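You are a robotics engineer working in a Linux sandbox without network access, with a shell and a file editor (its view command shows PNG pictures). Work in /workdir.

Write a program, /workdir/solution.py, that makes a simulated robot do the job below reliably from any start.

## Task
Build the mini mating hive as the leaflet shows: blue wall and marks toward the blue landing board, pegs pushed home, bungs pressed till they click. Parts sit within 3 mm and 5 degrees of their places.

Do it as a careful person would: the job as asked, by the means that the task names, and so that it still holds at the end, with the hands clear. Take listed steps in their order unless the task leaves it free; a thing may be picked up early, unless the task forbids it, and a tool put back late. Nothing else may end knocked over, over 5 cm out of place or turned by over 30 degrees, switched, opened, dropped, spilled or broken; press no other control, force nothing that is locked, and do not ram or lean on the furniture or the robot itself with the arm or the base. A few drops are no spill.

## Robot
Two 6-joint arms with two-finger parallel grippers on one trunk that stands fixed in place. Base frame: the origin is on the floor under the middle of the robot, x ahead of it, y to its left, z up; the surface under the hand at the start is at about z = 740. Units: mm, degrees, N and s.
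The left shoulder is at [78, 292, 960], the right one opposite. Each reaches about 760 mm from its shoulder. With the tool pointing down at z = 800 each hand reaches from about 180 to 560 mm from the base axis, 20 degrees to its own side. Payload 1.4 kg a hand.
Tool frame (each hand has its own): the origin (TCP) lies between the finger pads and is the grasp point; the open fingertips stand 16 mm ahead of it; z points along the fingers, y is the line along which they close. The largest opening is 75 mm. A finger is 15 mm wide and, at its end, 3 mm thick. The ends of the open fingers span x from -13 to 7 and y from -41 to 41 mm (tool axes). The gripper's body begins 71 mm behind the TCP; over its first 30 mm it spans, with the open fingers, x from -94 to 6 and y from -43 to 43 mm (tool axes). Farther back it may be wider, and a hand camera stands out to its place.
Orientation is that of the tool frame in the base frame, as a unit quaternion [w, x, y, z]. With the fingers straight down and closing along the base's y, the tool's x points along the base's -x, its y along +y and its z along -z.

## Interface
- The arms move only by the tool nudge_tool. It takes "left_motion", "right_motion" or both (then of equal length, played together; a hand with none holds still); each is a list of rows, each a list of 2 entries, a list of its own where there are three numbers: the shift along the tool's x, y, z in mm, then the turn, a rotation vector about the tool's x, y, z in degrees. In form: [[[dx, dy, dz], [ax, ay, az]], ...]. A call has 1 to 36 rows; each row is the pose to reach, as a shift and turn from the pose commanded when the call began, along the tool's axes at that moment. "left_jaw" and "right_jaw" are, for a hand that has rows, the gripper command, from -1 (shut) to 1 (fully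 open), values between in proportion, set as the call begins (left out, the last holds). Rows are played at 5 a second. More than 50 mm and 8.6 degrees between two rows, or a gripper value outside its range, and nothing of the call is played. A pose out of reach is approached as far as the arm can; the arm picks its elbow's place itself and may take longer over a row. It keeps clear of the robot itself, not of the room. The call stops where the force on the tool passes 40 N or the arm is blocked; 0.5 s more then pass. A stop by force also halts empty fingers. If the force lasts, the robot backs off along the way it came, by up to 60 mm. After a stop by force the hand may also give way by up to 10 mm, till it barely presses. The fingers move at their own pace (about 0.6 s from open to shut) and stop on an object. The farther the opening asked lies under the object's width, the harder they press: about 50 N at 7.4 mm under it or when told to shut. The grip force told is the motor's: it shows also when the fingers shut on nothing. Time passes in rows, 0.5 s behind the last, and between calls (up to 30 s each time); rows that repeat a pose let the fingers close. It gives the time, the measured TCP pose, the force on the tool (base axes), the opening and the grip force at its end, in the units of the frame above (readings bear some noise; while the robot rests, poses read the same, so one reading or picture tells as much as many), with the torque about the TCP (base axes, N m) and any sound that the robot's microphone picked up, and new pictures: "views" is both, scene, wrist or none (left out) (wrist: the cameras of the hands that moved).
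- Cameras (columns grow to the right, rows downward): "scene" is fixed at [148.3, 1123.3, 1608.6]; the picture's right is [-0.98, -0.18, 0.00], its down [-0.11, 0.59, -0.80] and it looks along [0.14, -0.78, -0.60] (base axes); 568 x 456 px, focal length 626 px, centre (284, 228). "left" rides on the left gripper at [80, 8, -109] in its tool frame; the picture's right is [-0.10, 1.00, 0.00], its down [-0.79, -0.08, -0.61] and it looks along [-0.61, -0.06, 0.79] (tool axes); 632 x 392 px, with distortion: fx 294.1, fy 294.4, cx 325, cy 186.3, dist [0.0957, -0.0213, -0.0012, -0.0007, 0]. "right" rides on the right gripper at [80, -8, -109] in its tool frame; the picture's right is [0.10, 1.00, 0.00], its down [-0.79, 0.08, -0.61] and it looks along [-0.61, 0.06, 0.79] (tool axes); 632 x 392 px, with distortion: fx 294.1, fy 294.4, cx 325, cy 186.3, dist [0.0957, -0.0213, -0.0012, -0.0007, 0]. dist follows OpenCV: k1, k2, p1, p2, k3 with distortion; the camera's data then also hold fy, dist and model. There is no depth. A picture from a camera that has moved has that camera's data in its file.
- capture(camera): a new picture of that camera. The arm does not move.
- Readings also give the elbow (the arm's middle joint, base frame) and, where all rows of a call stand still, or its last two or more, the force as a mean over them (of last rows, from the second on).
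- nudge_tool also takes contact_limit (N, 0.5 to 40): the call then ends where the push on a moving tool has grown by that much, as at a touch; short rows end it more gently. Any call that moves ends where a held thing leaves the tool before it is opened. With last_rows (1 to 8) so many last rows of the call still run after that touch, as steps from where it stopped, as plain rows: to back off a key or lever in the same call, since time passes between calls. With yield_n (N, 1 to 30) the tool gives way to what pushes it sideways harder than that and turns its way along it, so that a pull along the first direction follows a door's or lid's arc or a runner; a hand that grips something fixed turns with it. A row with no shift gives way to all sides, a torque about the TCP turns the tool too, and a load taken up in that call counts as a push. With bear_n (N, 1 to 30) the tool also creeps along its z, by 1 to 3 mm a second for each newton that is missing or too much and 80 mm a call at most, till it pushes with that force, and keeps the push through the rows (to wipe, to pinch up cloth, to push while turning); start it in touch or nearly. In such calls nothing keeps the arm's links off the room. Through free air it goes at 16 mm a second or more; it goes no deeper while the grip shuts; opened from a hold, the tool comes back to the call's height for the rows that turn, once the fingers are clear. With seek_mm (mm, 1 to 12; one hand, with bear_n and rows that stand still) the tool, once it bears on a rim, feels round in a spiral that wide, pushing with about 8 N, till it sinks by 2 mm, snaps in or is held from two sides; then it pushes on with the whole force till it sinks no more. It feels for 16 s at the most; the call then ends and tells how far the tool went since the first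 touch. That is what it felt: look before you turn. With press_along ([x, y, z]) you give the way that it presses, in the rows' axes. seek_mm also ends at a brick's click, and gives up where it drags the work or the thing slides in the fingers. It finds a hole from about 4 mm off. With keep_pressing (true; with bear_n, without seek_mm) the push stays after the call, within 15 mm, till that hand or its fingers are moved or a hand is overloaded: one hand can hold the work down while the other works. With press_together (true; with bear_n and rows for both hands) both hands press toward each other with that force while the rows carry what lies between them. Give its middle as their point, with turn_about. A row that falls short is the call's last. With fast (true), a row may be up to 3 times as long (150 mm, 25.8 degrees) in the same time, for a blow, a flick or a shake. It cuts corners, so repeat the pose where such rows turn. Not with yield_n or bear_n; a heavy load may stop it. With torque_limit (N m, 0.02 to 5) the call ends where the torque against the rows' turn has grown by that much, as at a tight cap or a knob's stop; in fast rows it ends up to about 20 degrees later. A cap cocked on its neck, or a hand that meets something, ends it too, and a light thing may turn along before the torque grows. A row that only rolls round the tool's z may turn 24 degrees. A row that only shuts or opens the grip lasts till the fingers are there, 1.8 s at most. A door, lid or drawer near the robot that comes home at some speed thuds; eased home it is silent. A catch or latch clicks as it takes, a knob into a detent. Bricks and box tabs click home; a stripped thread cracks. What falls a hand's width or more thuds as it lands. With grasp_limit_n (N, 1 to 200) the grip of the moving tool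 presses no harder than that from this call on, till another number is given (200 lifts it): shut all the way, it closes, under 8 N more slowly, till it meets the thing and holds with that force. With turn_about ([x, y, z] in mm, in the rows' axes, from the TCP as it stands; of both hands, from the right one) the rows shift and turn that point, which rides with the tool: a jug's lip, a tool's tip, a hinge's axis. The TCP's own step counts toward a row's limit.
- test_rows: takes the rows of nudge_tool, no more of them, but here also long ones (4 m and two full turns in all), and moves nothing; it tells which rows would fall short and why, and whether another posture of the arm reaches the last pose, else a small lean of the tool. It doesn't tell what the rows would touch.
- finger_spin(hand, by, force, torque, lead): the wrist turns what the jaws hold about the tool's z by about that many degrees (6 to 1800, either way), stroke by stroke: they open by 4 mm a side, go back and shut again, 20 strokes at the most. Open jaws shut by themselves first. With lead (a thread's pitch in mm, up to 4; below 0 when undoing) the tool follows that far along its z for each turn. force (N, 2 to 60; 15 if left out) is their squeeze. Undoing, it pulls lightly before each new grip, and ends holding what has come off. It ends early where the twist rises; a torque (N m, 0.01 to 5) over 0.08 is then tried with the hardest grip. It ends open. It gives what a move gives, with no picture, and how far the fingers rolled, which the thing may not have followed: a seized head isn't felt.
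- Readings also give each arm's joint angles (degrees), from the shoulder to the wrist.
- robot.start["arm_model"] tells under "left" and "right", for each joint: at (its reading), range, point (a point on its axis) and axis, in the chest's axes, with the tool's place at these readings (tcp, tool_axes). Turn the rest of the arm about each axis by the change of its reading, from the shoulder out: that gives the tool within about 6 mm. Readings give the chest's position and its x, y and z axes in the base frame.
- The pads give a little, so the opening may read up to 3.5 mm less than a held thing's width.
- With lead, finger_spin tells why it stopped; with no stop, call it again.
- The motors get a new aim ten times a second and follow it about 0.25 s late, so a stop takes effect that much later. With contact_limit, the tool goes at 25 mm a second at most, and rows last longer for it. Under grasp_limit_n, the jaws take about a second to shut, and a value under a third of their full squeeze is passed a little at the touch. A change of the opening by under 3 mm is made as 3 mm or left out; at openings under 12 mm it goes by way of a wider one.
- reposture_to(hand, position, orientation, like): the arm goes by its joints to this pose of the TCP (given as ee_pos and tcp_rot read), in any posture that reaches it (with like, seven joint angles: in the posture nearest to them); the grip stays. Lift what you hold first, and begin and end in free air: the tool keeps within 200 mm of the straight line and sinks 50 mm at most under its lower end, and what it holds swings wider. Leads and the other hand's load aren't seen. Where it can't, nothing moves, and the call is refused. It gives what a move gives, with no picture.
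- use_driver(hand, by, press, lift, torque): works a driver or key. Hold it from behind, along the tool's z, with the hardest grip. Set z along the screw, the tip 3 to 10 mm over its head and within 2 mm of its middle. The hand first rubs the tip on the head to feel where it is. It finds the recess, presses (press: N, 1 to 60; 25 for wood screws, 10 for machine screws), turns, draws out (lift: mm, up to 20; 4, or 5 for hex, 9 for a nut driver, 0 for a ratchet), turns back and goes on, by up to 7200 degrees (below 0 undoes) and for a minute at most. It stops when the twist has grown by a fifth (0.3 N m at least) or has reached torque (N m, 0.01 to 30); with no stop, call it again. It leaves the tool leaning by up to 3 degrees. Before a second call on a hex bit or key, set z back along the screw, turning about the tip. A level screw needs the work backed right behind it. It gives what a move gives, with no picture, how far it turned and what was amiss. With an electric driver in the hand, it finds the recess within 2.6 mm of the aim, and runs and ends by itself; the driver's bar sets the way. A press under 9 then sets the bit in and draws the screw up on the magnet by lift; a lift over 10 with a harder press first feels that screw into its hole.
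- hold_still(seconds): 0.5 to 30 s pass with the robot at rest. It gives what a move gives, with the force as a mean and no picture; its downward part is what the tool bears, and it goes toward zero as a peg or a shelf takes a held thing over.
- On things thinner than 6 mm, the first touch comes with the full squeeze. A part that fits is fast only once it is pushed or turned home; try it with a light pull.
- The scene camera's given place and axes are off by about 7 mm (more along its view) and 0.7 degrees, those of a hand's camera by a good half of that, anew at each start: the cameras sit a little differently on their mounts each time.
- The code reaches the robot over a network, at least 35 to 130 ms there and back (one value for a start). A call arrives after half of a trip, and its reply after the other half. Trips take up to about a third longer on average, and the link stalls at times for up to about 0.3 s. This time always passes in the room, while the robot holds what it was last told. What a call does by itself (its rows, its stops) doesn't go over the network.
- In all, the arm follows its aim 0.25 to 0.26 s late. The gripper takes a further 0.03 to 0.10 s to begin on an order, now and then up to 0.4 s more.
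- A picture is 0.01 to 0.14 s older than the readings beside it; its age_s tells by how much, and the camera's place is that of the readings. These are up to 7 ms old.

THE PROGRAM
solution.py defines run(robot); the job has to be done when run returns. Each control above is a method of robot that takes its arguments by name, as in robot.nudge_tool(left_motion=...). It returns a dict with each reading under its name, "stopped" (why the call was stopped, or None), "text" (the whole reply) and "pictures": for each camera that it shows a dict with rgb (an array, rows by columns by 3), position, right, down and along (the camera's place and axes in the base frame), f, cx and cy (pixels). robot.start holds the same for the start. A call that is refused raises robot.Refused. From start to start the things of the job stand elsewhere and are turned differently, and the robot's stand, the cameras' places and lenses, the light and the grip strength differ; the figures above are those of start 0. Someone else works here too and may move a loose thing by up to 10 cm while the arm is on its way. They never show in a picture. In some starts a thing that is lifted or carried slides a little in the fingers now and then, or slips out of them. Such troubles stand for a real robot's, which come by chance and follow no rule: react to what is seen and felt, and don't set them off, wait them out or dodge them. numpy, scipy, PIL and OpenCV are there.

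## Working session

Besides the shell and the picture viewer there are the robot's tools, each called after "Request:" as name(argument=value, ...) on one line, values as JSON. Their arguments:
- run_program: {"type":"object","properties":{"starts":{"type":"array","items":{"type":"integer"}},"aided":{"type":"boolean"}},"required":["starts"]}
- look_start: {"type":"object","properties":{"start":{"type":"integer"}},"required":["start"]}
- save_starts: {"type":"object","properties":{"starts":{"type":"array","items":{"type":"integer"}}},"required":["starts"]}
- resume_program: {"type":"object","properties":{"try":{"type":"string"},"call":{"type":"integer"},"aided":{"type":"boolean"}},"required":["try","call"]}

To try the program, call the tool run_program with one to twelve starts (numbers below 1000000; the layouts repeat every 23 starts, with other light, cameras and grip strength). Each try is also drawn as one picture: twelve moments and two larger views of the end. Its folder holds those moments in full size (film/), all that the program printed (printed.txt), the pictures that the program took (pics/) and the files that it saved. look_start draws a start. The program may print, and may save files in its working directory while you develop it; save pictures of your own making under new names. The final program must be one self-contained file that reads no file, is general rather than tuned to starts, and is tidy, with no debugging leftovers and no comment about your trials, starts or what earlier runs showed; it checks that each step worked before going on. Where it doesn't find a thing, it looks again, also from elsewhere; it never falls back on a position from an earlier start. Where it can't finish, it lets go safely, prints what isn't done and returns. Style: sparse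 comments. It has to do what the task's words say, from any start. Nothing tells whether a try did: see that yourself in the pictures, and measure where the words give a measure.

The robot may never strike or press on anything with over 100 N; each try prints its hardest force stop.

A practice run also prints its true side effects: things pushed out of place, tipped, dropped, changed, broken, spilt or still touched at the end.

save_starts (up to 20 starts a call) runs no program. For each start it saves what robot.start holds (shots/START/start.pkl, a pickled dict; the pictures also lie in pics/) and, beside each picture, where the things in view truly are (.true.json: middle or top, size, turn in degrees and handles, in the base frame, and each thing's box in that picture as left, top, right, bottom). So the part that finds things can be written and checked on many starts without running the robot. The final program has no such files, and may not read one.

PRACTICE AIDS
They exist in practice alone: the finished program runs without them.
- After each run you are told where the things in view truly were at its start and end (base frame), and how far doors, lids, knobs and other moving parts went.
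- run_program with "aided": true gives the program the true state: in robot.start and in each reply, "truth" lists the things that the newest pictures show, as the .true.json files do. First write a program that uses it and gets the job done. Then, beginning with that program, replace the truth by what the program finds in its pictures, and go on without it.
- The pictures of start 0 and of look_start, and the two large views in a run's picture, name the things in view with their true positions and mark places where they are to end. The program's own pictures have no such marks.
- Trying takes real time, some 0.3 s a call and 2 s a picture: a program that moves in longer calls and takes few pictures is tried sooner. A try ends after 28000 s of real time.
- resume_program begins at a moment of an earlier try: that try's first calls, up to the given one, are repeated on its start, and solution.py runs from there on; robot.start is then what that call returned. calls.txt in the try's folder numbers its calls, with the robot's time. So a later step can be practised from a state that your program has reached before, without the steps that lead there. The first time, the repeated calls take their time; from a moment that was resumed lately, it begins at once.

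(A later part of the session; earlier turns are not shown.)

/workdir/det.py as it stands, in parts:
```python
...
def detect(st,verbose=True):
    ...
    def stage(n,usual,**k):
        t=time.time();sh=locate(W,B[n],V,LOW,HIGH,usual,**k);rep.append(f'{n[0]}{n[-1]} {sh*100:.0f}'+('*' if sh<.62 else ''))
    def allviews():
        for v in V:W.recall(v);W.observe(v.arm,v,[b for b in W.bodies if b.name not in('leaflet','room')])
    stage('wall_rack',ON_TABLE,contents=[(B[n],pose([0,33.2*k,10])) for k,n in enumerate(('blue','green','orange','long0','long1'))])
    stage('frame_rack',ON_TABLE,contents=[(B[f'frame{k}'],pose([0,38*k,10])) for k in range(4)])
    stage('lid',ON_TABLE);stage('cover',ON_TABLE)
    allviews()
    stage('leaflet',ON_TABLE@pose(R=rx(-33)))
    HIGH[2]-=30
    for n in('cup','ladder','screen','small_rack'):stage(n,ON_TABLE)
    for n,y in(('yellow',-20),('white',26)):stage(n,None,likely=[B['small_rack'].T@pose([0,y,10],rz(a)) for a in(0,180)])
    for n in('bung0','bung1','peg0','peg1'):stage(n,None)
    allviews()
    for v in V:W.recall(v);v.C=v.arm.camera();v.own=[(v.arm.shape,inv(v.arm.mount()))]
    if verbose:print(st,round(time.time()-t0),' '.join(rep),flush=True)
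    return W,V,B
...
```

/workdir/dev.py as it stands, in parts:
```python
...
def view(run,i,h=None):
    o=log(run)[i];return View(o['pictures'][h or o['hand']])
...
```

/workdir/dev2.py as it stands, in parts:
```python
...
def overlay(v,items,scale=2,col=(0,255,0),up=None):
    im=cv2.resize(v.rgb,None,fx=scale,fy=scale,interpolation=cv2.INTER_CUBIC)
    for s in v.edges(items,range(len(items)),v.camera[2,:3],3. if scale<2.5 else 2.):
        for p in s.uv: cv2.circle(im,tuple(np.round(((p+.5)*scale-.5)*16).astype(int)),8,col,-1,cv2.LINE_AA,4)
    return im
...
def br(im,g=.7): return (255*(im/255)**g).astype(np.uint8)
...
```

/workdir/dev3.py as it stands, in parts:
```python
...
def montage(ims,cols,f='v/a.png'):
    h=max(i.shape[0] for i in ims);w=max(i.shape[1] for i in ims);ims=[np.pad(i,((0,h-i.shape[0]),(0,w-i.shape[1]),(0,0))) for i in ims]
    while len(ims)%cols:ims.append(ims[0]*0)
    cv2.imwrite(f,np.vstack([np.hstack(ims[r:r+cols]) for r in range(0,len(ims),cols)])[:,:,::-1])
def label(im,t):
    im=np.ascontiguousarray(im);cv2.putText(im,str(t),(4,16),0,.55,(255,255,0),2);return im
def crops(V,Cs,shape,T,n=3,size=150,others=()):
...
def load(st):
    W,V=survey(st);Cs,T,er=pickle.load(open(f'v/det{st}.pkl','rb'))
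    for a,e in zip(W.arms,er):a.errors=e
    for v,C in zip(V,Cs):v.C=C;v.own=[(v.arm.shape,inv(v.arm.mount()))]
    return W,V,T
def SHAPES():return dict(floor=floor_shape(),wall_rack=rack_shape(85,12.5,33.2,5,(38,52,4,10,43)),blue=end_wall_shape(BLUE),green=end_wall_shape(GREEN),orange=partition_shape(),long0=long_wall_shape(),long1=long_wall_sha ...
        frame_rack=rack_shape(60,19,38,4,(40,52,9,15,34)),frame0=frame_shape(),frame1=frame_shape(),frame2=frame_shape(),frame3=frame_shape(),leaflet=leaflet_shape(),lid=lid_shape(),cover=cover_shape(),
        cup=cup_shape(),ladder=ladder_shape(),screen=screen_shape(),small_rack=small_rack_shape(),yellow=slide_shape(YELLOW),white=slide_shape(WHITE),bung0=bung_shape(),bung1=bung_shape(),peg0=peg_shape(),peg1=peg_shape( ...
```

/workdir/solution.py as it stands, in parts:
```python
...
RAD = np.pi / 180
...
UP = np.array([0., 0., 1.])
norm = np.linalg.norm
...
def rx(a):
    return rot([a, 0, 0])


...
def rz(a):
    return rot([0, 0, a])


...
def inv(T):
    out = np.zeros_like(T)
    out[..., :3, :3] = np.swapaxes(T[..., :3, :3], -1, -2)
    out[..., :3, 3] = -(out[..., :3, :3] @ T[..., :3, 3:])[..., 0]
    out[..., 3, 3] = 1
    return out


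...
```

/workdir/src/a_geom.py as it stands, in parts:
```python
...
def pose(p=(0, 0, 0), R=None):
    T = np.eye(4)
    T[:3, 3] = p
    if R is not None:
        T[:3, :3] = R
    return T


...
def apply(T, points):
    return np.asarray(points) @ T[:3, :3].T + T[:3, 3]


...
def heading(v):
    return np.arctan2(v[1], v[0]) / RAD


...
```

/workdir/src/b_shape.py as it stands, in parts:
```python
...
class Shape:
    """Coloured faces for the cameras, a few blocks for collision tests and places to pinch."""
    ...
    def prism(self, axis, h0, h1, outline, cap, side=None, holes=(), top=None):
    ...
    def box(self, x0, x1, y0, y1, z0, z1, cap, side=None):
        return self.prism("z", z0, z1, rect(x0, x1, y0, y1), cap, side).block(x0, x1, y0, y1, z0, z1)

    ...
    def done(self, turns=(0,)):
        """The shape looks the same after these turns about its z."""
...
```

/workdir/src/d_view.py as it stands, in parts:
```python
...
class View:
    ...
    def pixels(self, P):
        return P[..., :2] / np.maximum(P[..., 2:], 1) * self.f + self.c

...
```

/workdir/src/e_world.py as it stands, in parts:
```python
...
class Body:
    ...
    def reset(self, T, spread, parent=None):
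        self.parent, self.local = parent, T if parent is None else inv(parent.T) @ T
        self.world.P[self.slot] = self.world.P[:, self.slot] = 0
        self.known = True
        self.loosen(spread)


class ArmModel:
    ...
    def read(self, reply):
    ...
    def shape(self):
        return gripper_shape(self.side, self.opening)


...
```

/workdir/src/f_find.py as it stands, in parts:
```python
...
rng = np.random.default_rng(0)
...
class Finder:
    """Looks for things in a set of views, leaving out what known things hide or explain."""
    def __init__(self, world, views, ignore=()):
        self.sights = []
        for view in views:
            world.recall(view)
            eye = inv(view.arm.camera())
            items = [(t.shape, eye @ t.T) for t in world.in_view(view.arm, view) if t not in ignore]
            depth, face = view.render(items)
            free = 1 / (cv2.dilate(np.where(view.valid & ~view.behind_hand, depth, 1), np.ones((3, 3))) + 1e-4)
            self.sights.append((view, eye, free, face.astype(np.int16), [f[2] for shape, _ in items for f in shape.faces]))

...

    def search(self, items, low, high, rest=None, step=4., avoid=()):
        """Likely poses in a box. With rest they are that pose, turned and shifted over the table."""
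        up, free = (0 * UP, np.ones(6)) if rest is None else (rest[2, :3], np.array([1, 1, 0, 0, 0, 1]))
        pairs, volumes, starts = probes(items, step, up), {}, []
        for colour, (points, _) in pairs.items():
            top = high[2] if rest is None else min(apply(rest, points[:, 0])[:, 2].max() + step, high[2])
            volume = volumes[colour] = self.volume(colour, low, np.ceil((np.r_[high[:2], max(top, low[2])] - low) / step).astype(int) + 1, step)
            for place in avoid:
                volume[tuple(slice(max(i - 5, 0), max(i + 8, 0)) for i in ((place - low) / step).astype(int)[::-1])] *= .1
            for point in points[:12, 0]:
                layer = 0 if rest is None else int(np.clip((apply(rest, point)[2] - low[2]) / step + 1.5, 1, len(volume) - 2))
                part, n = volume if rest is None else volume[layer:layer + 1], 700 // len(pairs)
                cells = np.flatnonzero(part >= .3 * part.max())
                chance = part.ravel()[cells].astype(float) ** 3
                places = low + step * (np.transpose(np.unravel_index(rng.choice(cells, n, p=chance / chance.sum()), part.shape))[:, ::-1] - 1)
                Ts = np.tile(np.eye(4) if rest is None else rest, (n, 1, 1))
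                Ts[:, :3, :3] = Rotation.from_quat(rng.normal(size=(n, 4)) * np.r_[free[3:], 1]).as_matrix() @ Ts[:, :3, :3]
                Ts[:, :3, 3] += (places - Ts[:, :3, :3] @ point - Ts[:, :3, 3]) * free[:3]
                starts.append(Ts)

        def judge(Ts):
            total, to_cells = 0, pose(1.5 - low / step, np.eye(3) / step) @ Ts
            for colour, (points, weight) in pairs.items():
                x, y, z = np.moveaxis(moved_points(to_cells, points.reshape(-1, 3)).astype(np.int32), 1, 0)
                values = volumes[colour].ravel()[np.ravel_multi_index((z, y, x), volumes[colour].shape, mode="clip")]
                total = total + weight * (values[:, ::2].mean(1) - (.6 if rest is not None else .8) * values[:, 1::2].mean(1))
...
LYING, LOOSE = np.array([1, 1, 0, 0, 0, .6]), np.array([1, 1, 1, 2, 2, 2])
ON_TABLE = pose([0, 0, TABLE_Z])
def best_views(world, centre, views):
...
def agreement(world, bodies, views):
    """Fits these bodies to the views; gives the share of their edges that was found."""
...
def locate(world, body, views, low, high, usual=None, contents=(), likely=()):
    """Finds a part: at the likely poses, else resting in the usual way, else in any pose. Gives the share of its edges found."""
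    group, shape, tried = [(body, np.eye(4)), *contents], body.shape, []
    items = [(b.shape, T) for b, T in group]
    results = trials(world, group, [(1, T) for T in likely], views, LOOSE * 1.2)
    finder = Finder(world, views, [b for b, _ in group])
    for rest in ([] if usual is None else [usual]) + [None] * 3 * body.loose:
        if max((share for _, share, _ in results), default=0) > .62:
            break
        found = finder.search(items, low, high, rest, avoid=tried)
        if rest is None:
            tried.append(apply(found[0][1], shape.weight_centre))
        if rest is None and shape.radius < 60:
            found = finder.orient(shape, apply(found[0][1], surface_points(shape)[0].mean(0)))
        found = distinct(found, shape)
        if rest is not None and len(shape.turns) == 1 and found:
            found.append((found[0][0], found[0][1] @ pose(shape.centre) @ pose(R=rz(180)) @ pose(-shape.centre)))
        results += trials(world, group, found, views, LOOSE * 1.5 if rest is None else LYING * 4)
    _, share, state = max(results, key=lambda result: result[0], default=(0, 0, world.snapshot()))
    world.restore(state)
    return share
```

View /workdir/v/a.png

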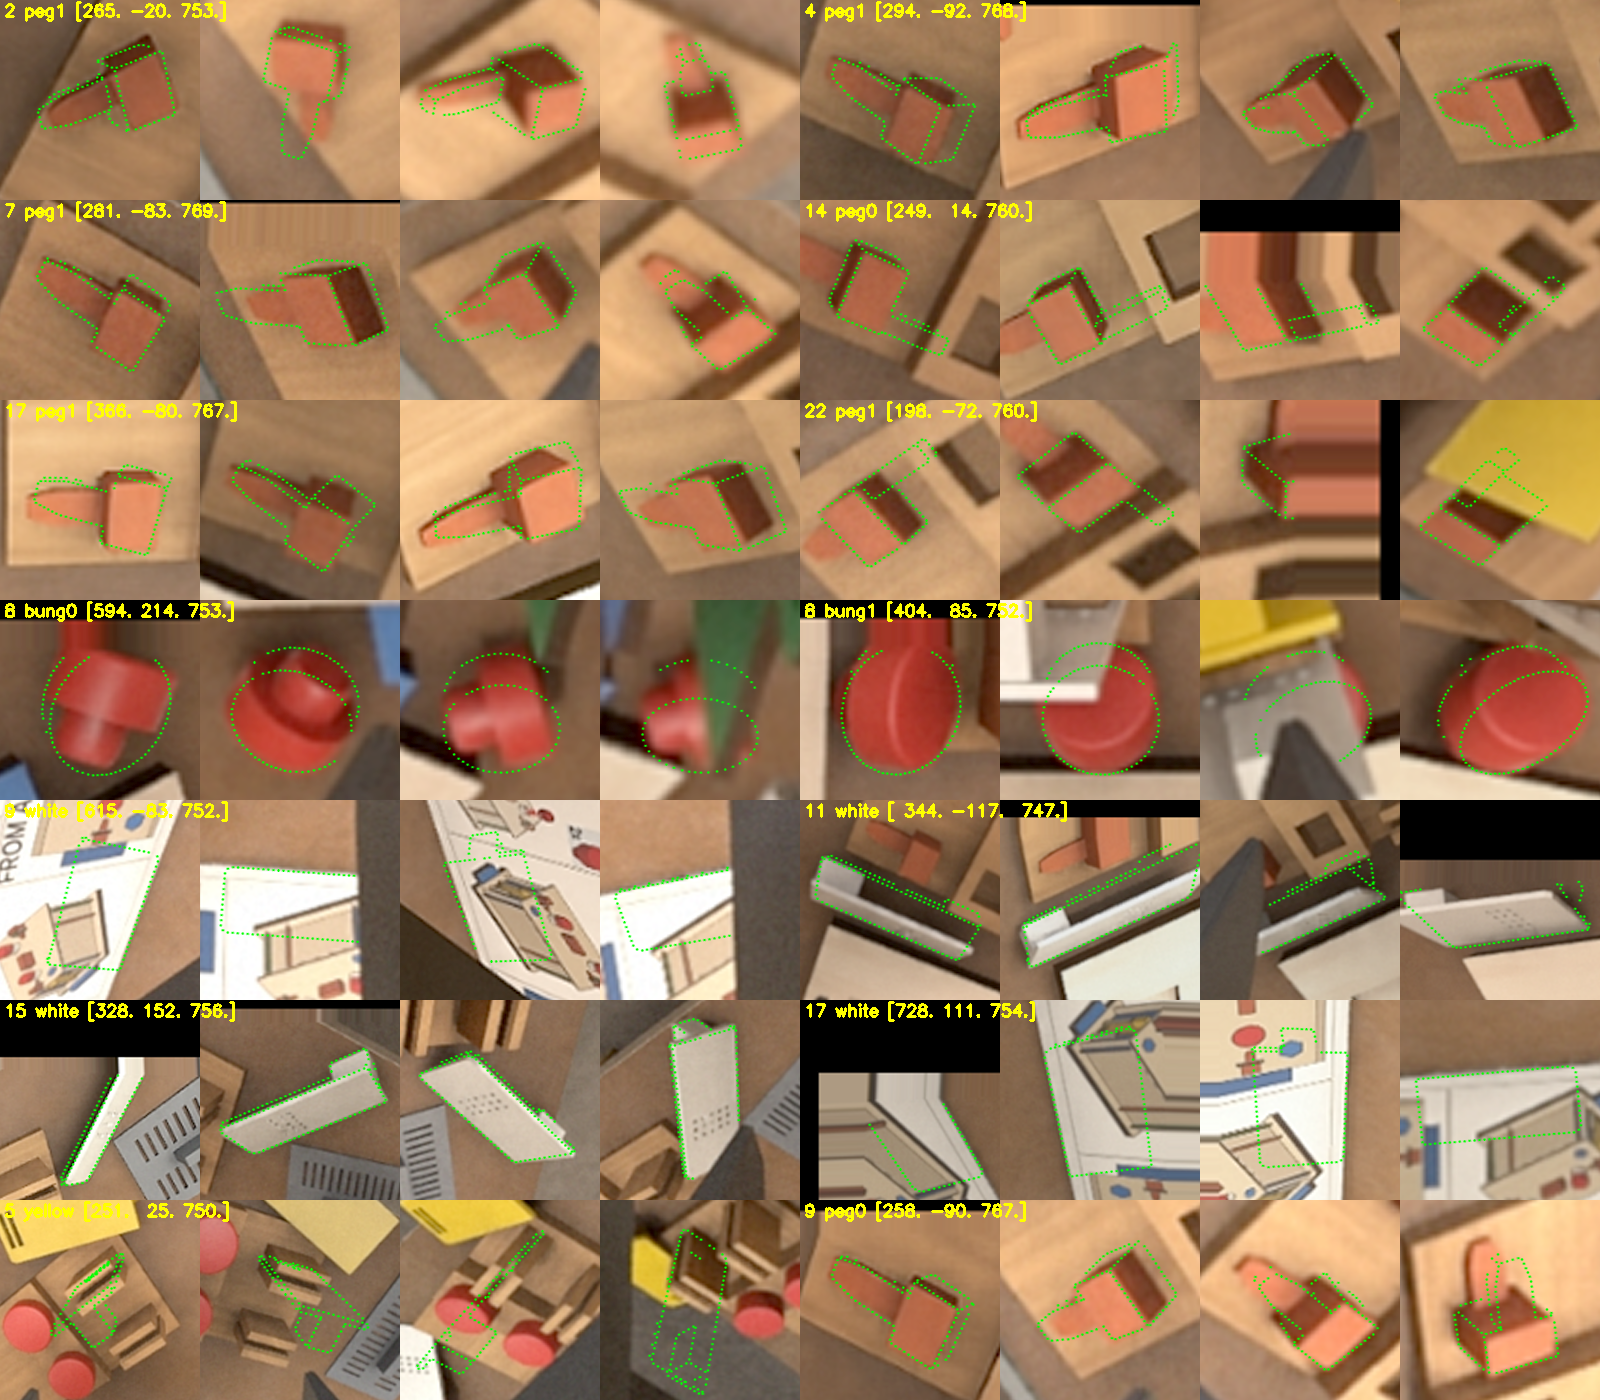

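```bash
cd /workdir && cat > g5.py <<'EOF'
exec(open('dev3.py').read())
import glob
for st in range(23):
    seen={}
    for f in glob.glob(f'shots/{st}/pics/*.true.json'):
        for t in json.load(open(f))['things']:
            if 'peg' in t['name'] or 'bung' in t['name']:seen[str(t['centre'])]=t
    for t in seen.values():print(st,t['name'],t['centre'],t['size'],t['yaw'],t['tilt'],t['foot_top_z'])
def peg(hl=15.5, hw=10., H=20., tl=23.5, tw=5., tn=15., te=3.1, z0=4., z1=9.):
    return Shape().prism("z", z0, z1, [(0, -tw), (tn, -tw), (tl, -te), (tl, te), (tn, tw), (0, tw)], BRICK).box(-hl, 0, -hw, hw, 0, H, BRICK).done()
ims=[]
for st,n in((14,'peg0'),(22,'peg1'),(20,'peg0'),(21,'peg0')):
    W,V,T=load(st);c=apply(T[n],[-7.7,0,10]);print(st,c,T[n][2,:3])
    vs=sorted(V,key=lambda v:norm(v.C[:3,3]-c)+1e3*(not(10<v.pixels(apply(inv(v.C),c))[1]<300 and 10<v.pixels(apply(inv(v.C),c))[0]<620)))[:6]
    for v in vs:
        P=apply(inv(v.C),c);uv=v.pixels(P);r=36*v.f/P[2];s=260/(2*r);ims.append(br(cv2.warpAffine(v.rgb,np.array([[s,0,130-s*uv[0]],[0,s,130-s*uv[1]]]),(260,260),flags=cv2.INTER_CUBIC)))
montage(ims,6)
EOF
rm -f v/a.png; python3 g5.py
```

```text
14 [238.58   6.47 760.24] [ 0.03 -1.    0.02]
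22 [208.45 -79.07 760.34] [0.05 1.   0.03]
20 [366.62 -56.73 749.52] [-0.    0.01  1.  ]
21 [316.01  19.03 749.77] [-0.   -0.01  1.  ]
```

View /workdir/v/a.png

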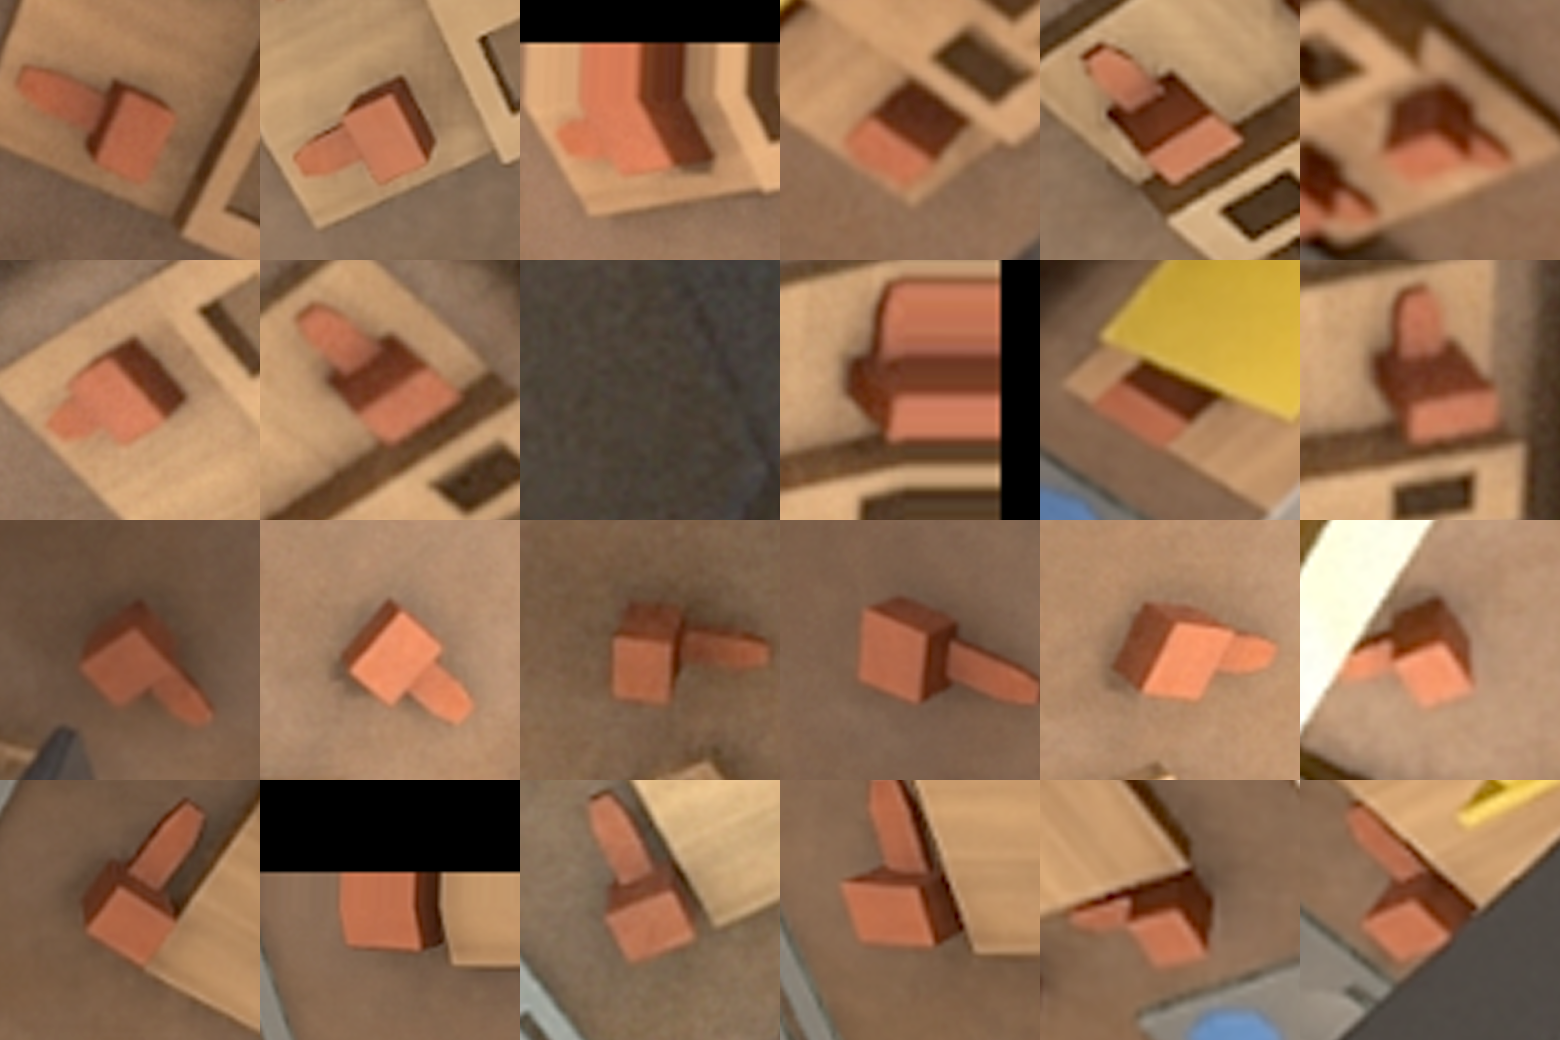

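```bash
cd /workdir && python3 - <<'EOF'
s=open('src/f_find.py').read()
s=s.replace("free = 1 / (cv2.dilate(np.where(view.valid & ~view.behind_hand, depth, 1), np.ones((3, 3))) + 1e-4)","free = 1 / np.maximum(cv2.dilate(np.where(view.valid & ~view.behind_hand, depth, 1), np.ones((3, 3))), 1e-4)")
open('src/f_find.py','w').write(s)
EOF
cat > g1.py <<'EOF'
exec(open('dev3.py').read())
ims=[];S=SHAPES()
for st in (0,9,12,17,11,5):
    W,V,T=load(st);print(st,np.round(apply(inv(T['floor']),T['leaflet'][:3,3])),round(heading(T['leaflet'][:3,0])))
    for i in (3,10,19):
        v=V[i];ims.append(label(cv2.resize(overlay(v,[(S['leaflet'],inv(v.C)@T['leaflet'])],2),None,fx=.4,fy=.4,interpolation=cv2.INTER_AREA),st))
montage(ims,3)
EOF
rm -f v/a.png; python3 g1.py
```

```text
0 [-135.  323.   -2.] -94
9 [ 72. 250.   0.] -76
12 [ 51. 237.   0.] 92
17 [-93. 294.   0.] 82
11 [ 22. 215.   0.] -86
5 [ -3. 188.   0.] -91
```

View /workdir/v/a.png

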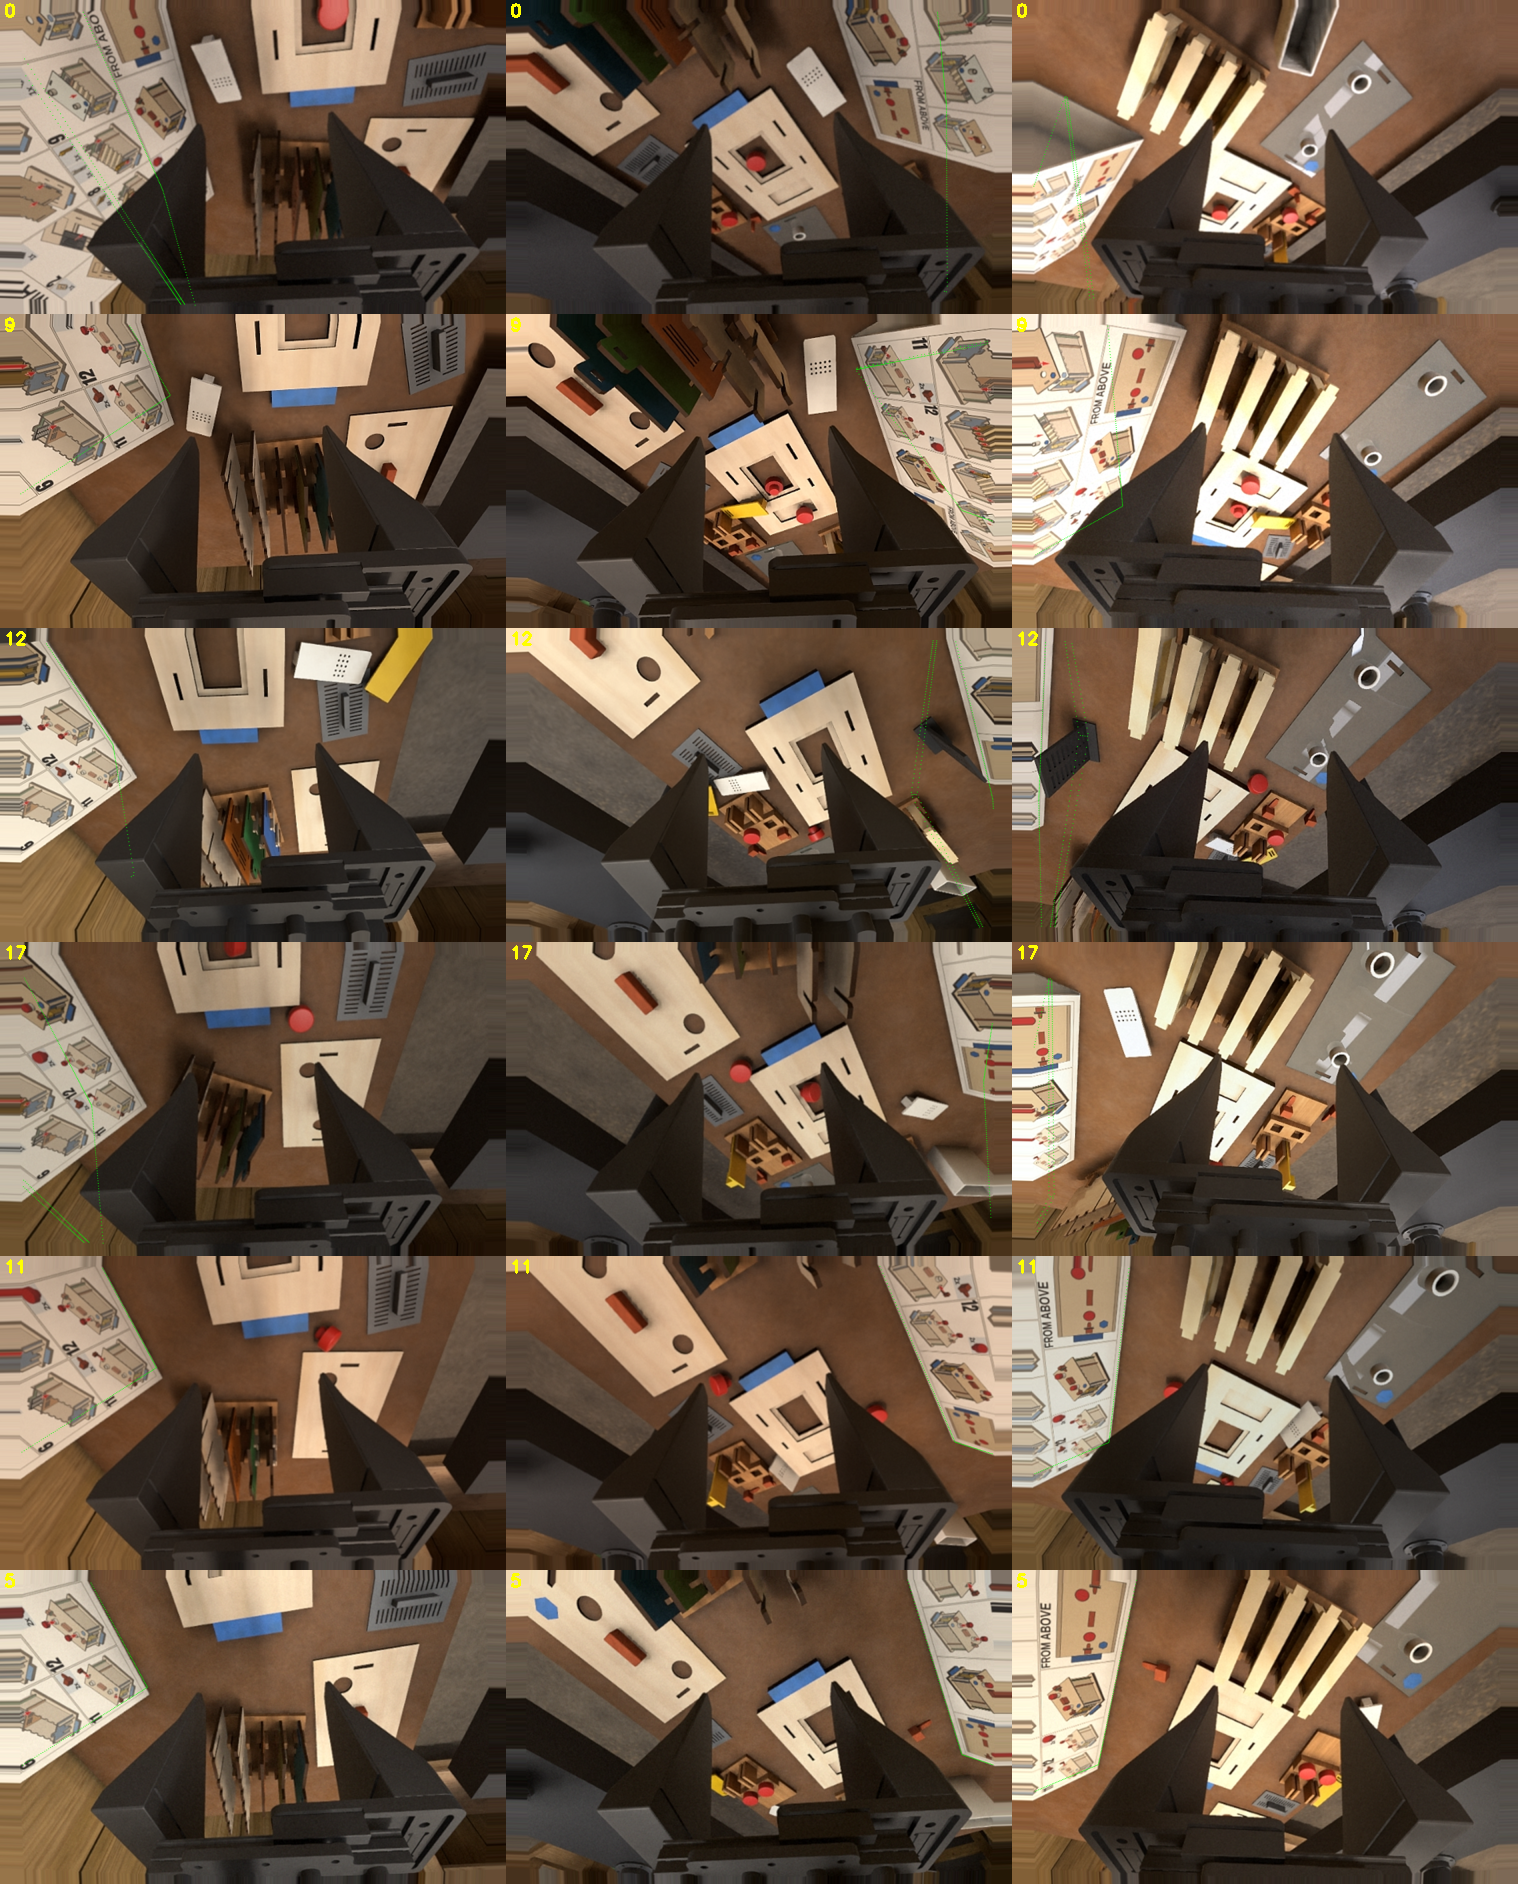

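```bash
cd /workdir && python3 - <<'EOF'
s=open('src/f_find.py').read()
s=s.replace("found = finder.search(items, low, high, rest, avoid=tried)","found = finder.search(items, low, high, rest, 4. if shape.radius < 200 else 8., tried)")
s=s.replace("if rest is not None and len(shape.turns) == 1 and found:","if rest is not None and rest[2, 2] > .99 and len(shape.turns) == 1 and found:")
s=s.replace("top = high[2] if rest is None else min(apply(rest, points[:, 0])[:, 2].max() + step, high[2])","top = high[2] if rest is None else min(apply(rest, points)[..., 2].max() + step, high[2])")
open('src/f_find.py','w').write(s)
s=open('det.py').read()
s=s.replace("    stage('leaflet',ON_TABLE@pose(R=rx(-33)))\n","    L0,H0=LOW,HIGH;LOW,HIGH=np.array([F.T[0,3]+60,LOW[1],725]),np.array([1050,HIGH[1],1010]);stage('leaflet',ON_TABLE@pose(R=rx(-33)));LOW,HIGH=L0,H0;rep[-1]+=str(np.round(apply(inv(F.T),B['leaflet'].T[:3,3])[:2]))+str(round(heading(B['leaflet'].T[:3,0])))\n")
open('det.py','w').write(s)
EOF
(python3 det.py 0 1 2 3 4 5 6 7 8 9 10 11 > v/d1.txt 2>&1 & python3 det.py 12 13 14 15 16 17 18 19 20 21 22 > v/d2.txt 2>&1; wait); cat v/d1.txt v/d2.txt | sed 's/wk.*cr ..//'
```

```text
0 25  lt 20*[-139.  325.]86 cp 64 lr 74 sn 87 sk 74 yw 85 we 21* b0 91 b1 82 p0 78 p1 79
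1 20  lt 15*[-70. 263.]77 cp 72 lr 76 sn 94 sk 69 yw 93 we 85 b0 76 b1 72 p0 78 p1 77
2 24  lt 13*[-33. 254.]85 cp 75 lr 67 sn 94 sk 80 yw 87 we 35* b0 89 b1 82 p0 87 p1 80
3 29  lt 16*[ 95. 358.]90 cp 80 lr 82 sn 93 sk 81 yw 86 we 32* b0 90 b1 93 p0 78 p1 90
4 23  lt 12*[ 66. 267.]85 cp 84 lr 82 sn 93 sk 64 yw 81 we 80 b0 78 b1 61* p0 86 p1 83
5 30  lt 15*[-12. 272.]91 cp 65 lr 79 sn 81 sk 65 yw 13* we 88 b0 87 b1 70 p0 78 p1 86
6 28  lt 73[ 67. 210.]-82 cp 68 lr 73 sn 86 sk 71 yw 95 we 80 b0 72 b1 52* p0 78 p1 85
7 23  lt 11*[-39. 251.]95 cp 65 lr 56* sn 90 sk 72 yw 79 we 80 b0 68 b1 77 p0 79 p1 84
8 24  lt 16*[ 68. 251.]90 cp 76 lr 61* sn 92 sk 70 yw 80 we 80 b0 84 b1 66 p0 87 p1 77
9 33  lt 17*[ 41. 349.]88 cp 27* lr 82 sn 94 sk 80 yw 79 we 79 b0 93 b1 71 p0 72 p1 82
10 28  lt 24*[-26. 307.]90 cp 78 lr 82 sn 97 sk 58* yw 71 we 37* b0 71 b1 71 p0 74 p1 84
11 30  lt 17*[  0. 305.]93 cp 87 lr 75 sn 93 sk 75 yw 81 we 41* b0 45* b1 59* p0 82 p1 85
12 26  lt 9*[-346.  209.]95 cp 81 lr 78 sn 79 sk 77 yw 53* we 74 b0 84 b1 87 p0 89 p1 73
13 21  lt 16*[-16. 337.]91 cp 75 lr 65 sn 91 sk 70 yw 89 we 82 b0 85 b1 84 p0 86 p1 83
14 25  lt 16*[ -2. 363.]88 cp 81 lr 75 sn 91 sk 82 yw 91 we 41* b0 66 b1 75 p0 74 p1 66
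15 23  lt 17*[ 41. 241.]99 cp 67 lr 67 sn 89 sk 87 yw 73 we 56* b0 80 b1 76 p0 90 p1 80
16 25  lt 15*[-23. 260.]86 cp 80 lr 64 sn 63 sk 74 yw 89 we 38* b0 86 b1 81 p0 87 p1 70
17 26  lt 15*[ -6. 265.]91 cp 69 lr 71 sn 92 sk 76 yw 81 we 18* b0 84 b1 70 p0 84 p1 88
18 23  lt 13*[-28. 368.]98 cp 74 lr 74 sn 94 sk 65 yw 92 we 82 b0 93 b1 66 p0 78 p1 78
19 23  lt 10*[  8. 317.]103 cp 79 lr 70 sn 95 sk 75 yw 89 we 81 b0 77 b1 76 p0 82 p1 74
20 30  lt 20*[ 80. 371.]91 cp 20* lr 70 sn 92 sk 77 yw 91 we 76 b0 81 b1 75 p0 86 p1 83
21 18  lt 13*[-64. 240.]96 cp 83 lr 86 sn 92 sk 71 yw 85 we 82 b0 65 b1 80 p0 80 p1 91
22 29  lt 12*[-18. 361.]93 cp 76 lr 68 sn 97 sk 60* yw 31* we 80 b0 88 b1 47* p0 84 p1 78
```

```bash
cd /workdir && python3 - <<'EOF'
s=open('src/f_find.py').read()
s=s.replace("def search(self, items, low, high, rest=None, step=4., avoid=()):","def search(self, items, low, high, rest=None, step=4., avoid=(), turn=180):")
s=s.replace("""                Ts[:, :3, :3] = Rotation.from_quat(rng.normal(size=(n, 4)) * np.r_[free[3:], 1]).as_matrix() @ Ts[:, :3, :3]
""","""                turns = Rotation.random(n, rng) if rest is None else Rotation.from_rotvec(rng.uniform(-turn, turn, (n, 1)) * RAD * UP)
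                Ts[:, :3, :3] = turns.as_matrix() @ Ts[:, :3, :3]
""")
s=s.replace("found = finder.search(items, low, high, rest, 4. if shape.radius < 200 else 8., tried)","found = finder.search(items, low, high, rest, avoid=tried)")
s=s.replace("if rest is not None and rest[2, 2] > .99 and len(shape.turns) == 1 and found:","if rest is not None and len(shape.turns) == 1 and found:")
open('src/f_find.py','w').write(s)
s=open('det.py').read()
a=s.index("    L0,H0=LOW");b=s.index("    HIGH[2]-=30")
s=s[:a]+"""    Lf=B['leaflet'];found=Finder(W,V).search([(Lf.shape,I)],np.array([F.T[0,3]+60,LOW[1],725]),np.array([1000,HIGH[1],1010]),ON_TABLE@pose(R=rz(-90)@rx(-33)),8.,turn=25)
    Lf.reset(found[0][1],LYING*[3,3,0,0,0,2]);rep.append('lt %.2f %.2f'%(found[0][0],agreement(W,[Lf],best_views(W,apply(Lf.T,[0,0,30]),V)[:6]))+str(np.round(apply(inv(F.T),Lf.T[:3,3])[:2]))+str(round(heading(Lf.T[:3,0]))))
"""+s[b:]
open('det.py','w').write(s)
EOF
(python3 det.py 0 1 2 3 4 5 6 7 8 9 10 11 > v/d1.txt 2>&1 & python3 det.py 12 13 14 15 16 17 18 19 20 21 22 > v/d2.txt 2>&1; wait); cat v/d1.txt v/d2.txt | sed 's/wk.*cr ..//'
cat > g1.py <<'EOF'
exec(open('dev3.py').read())
import re
ims=[];S=SHAPES();N={n[0]+n[-1]:n for n in S if n not in('cover',)}
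for l in (open('v/d1.txt').read()+open('v/d2.txt').read()).splitlines():
    st=int(l.split()[0]);bad=re.findall(r'(\w\w) (\d+)\*',l)
    if bad:W,V,T=load(st)
    for k,sc in bad:
        n=N[k];ims.append(label(crops(V,[v.C for v in V],S[n],T[n],3,190),f'{st} {n} {sc} {np.round(T[n][:3,3])}'))
montage(ims,3)
EOF
rm -f v/a.png; python3 g1.py
```

```text
0 26  lt 0.27 0.06[-172.  -25.]-78 cp 65 lr 71 sn 87 sk 74 yw 85 we 21* b0 85 b1 70 p0 78 p1 84
1 19  lt 0.28 0.44[-83. 164.]-94 cp 70 lr 76 sn 94 sk 69 yw 93 we 85 b0 70 b1 87 p0 84 p1 81
2 21  lt 0.28 0.64[-18. 233.]-87 cp 74 lr 71 sn 94 sk 80 yw 87 we 83 b0 81 b1 76 p0 91 p1 74
3 23  lt 0.26 0.58[-10. 203.]-91 cp 80 lr 82 sn 93 sk 81 yw 85 we 78 b0 92 b1 88 p0 88 p1 79
4 23  lt 0.29 0.58[ 62. 156.]-84 cp 85 lr 82 sn 92 sk 63 yw 81 we 80 b0 83 b1 59* p0 84 p1 86
5 28  lt 0.25 0.80[-19. 188.]-91 cp 63 lr 78 sn 95 sk 64 yw 14* we 87 b0 80 b1 81 p0 82 p1 88
6 21  lt 0.33 0.80[ 72. 211.]-83 cp 74 lr 73 sn 86 sk 71 yw 93 we 79 b0 80 b1 70 p0 79 p1 79
7 25  lt 0.26 0.64[-43. 181.]-93 cp 66 lr 56* sn 75 sk 72 yw 79 we 79 b0 69 b1 80 p0 66 p1 85
8 22  lt 0.32 0.76[ 77. 168.]-83 cp 77 lr 62 sn 93 sk 70 yw 80 we 80 b0 75 b1 83 p0 84 p1 76
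9 25  lt 0.35 0.68[ 32. 203.]-90 cp 76 lr 82 sn 95 sk 80 yw 78 we 85 b0 85 b1 85 p0 81 p1 85
10 29  lt 0.29 0.66[-32. 178.]-90 cp 78 lr 81 sn 96 sk 59* yw 76 we 80 b0 81 b1 84 p0 70 p1 79
11 21  lt 0.29 0.78[ 11. 213.]-86 cp 87 lr 77 sn 92 sk 75 yw 82 we 69 b0 85 b1 79 p0 80 p1 86
12 24  lt 0.19 0.09[-182.  -84.]-85 cp 80 lr 79 sn 79 sk 76 yw 68 we 62 b0 79 b1 36* p0 84 p1 84
13 21  lt 0.33 0.59[-13. 217.]-90 cp 73 lr 63 sn 91 sk 70 yw 76 we 82 b0 89 b1 89 p0 84 p1 68
14 23  lt 0.26 0.48[ -2. 215.]-92 cp 81 lr 81 sn 92 sk 82 yw 90 we 84 b0 84 b1 81 p0 77 p1 67
15 22  lt 0.26 0.74[ 23. 199.]-89 cp 69 lr 69 sn 87 sk 87 yw 90 we 38* b0 83 b1 75 p0 90 p1 82
16 27  lt 0.21 0.50[-11. 221.]-94 cp 78 lr 67 sn 50* sk 74 yw 91 we 85 b0 80 b1 85 p0 86 p1 69
17 22  lt 0.20 0.67[-100.  217.]-87 cp 71 lr 70 sn 92 sk 76 yw 81 we 85 b0 85 b1 40* p0 80 p1 83
18 23  lt 0.25 0.69[ 20. 235.]-93 cp 74 lr 76 sn 94 sk 65 yw 88 we 82 b0 91 b1 68 p0 85 p1 70
19 28 FLOORFAIL13:0.06 FLOORFAIL11:0.10  lt 0.28 0.51[ -6. 219.]-88 cp 77 lr 72 sn 36* sk 74 yw 93 we 80 b0 82 b1 72 p0 85 p1 74
20 25  lt 0.34 0.51[ 52. 211.]-89 cp 74 lr 77 sn 92 sk 77 yw 91 we 60* b0 83 b1 81 p0 83 p1 72
21 21  lt 0.26 0.57[-52. 193.]-94 cp 83 lr 88 sn 92 sk 70 yw 85 we 82 b0 84 b1 57* p0 81 p1 90
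22 27  lt 0.35 0.54[-17. 209.]-92 cp 78 lr 81 sn 97 sk 59* yw 40* we 81 b0 86 b1 52* p0 85 p1 79
```

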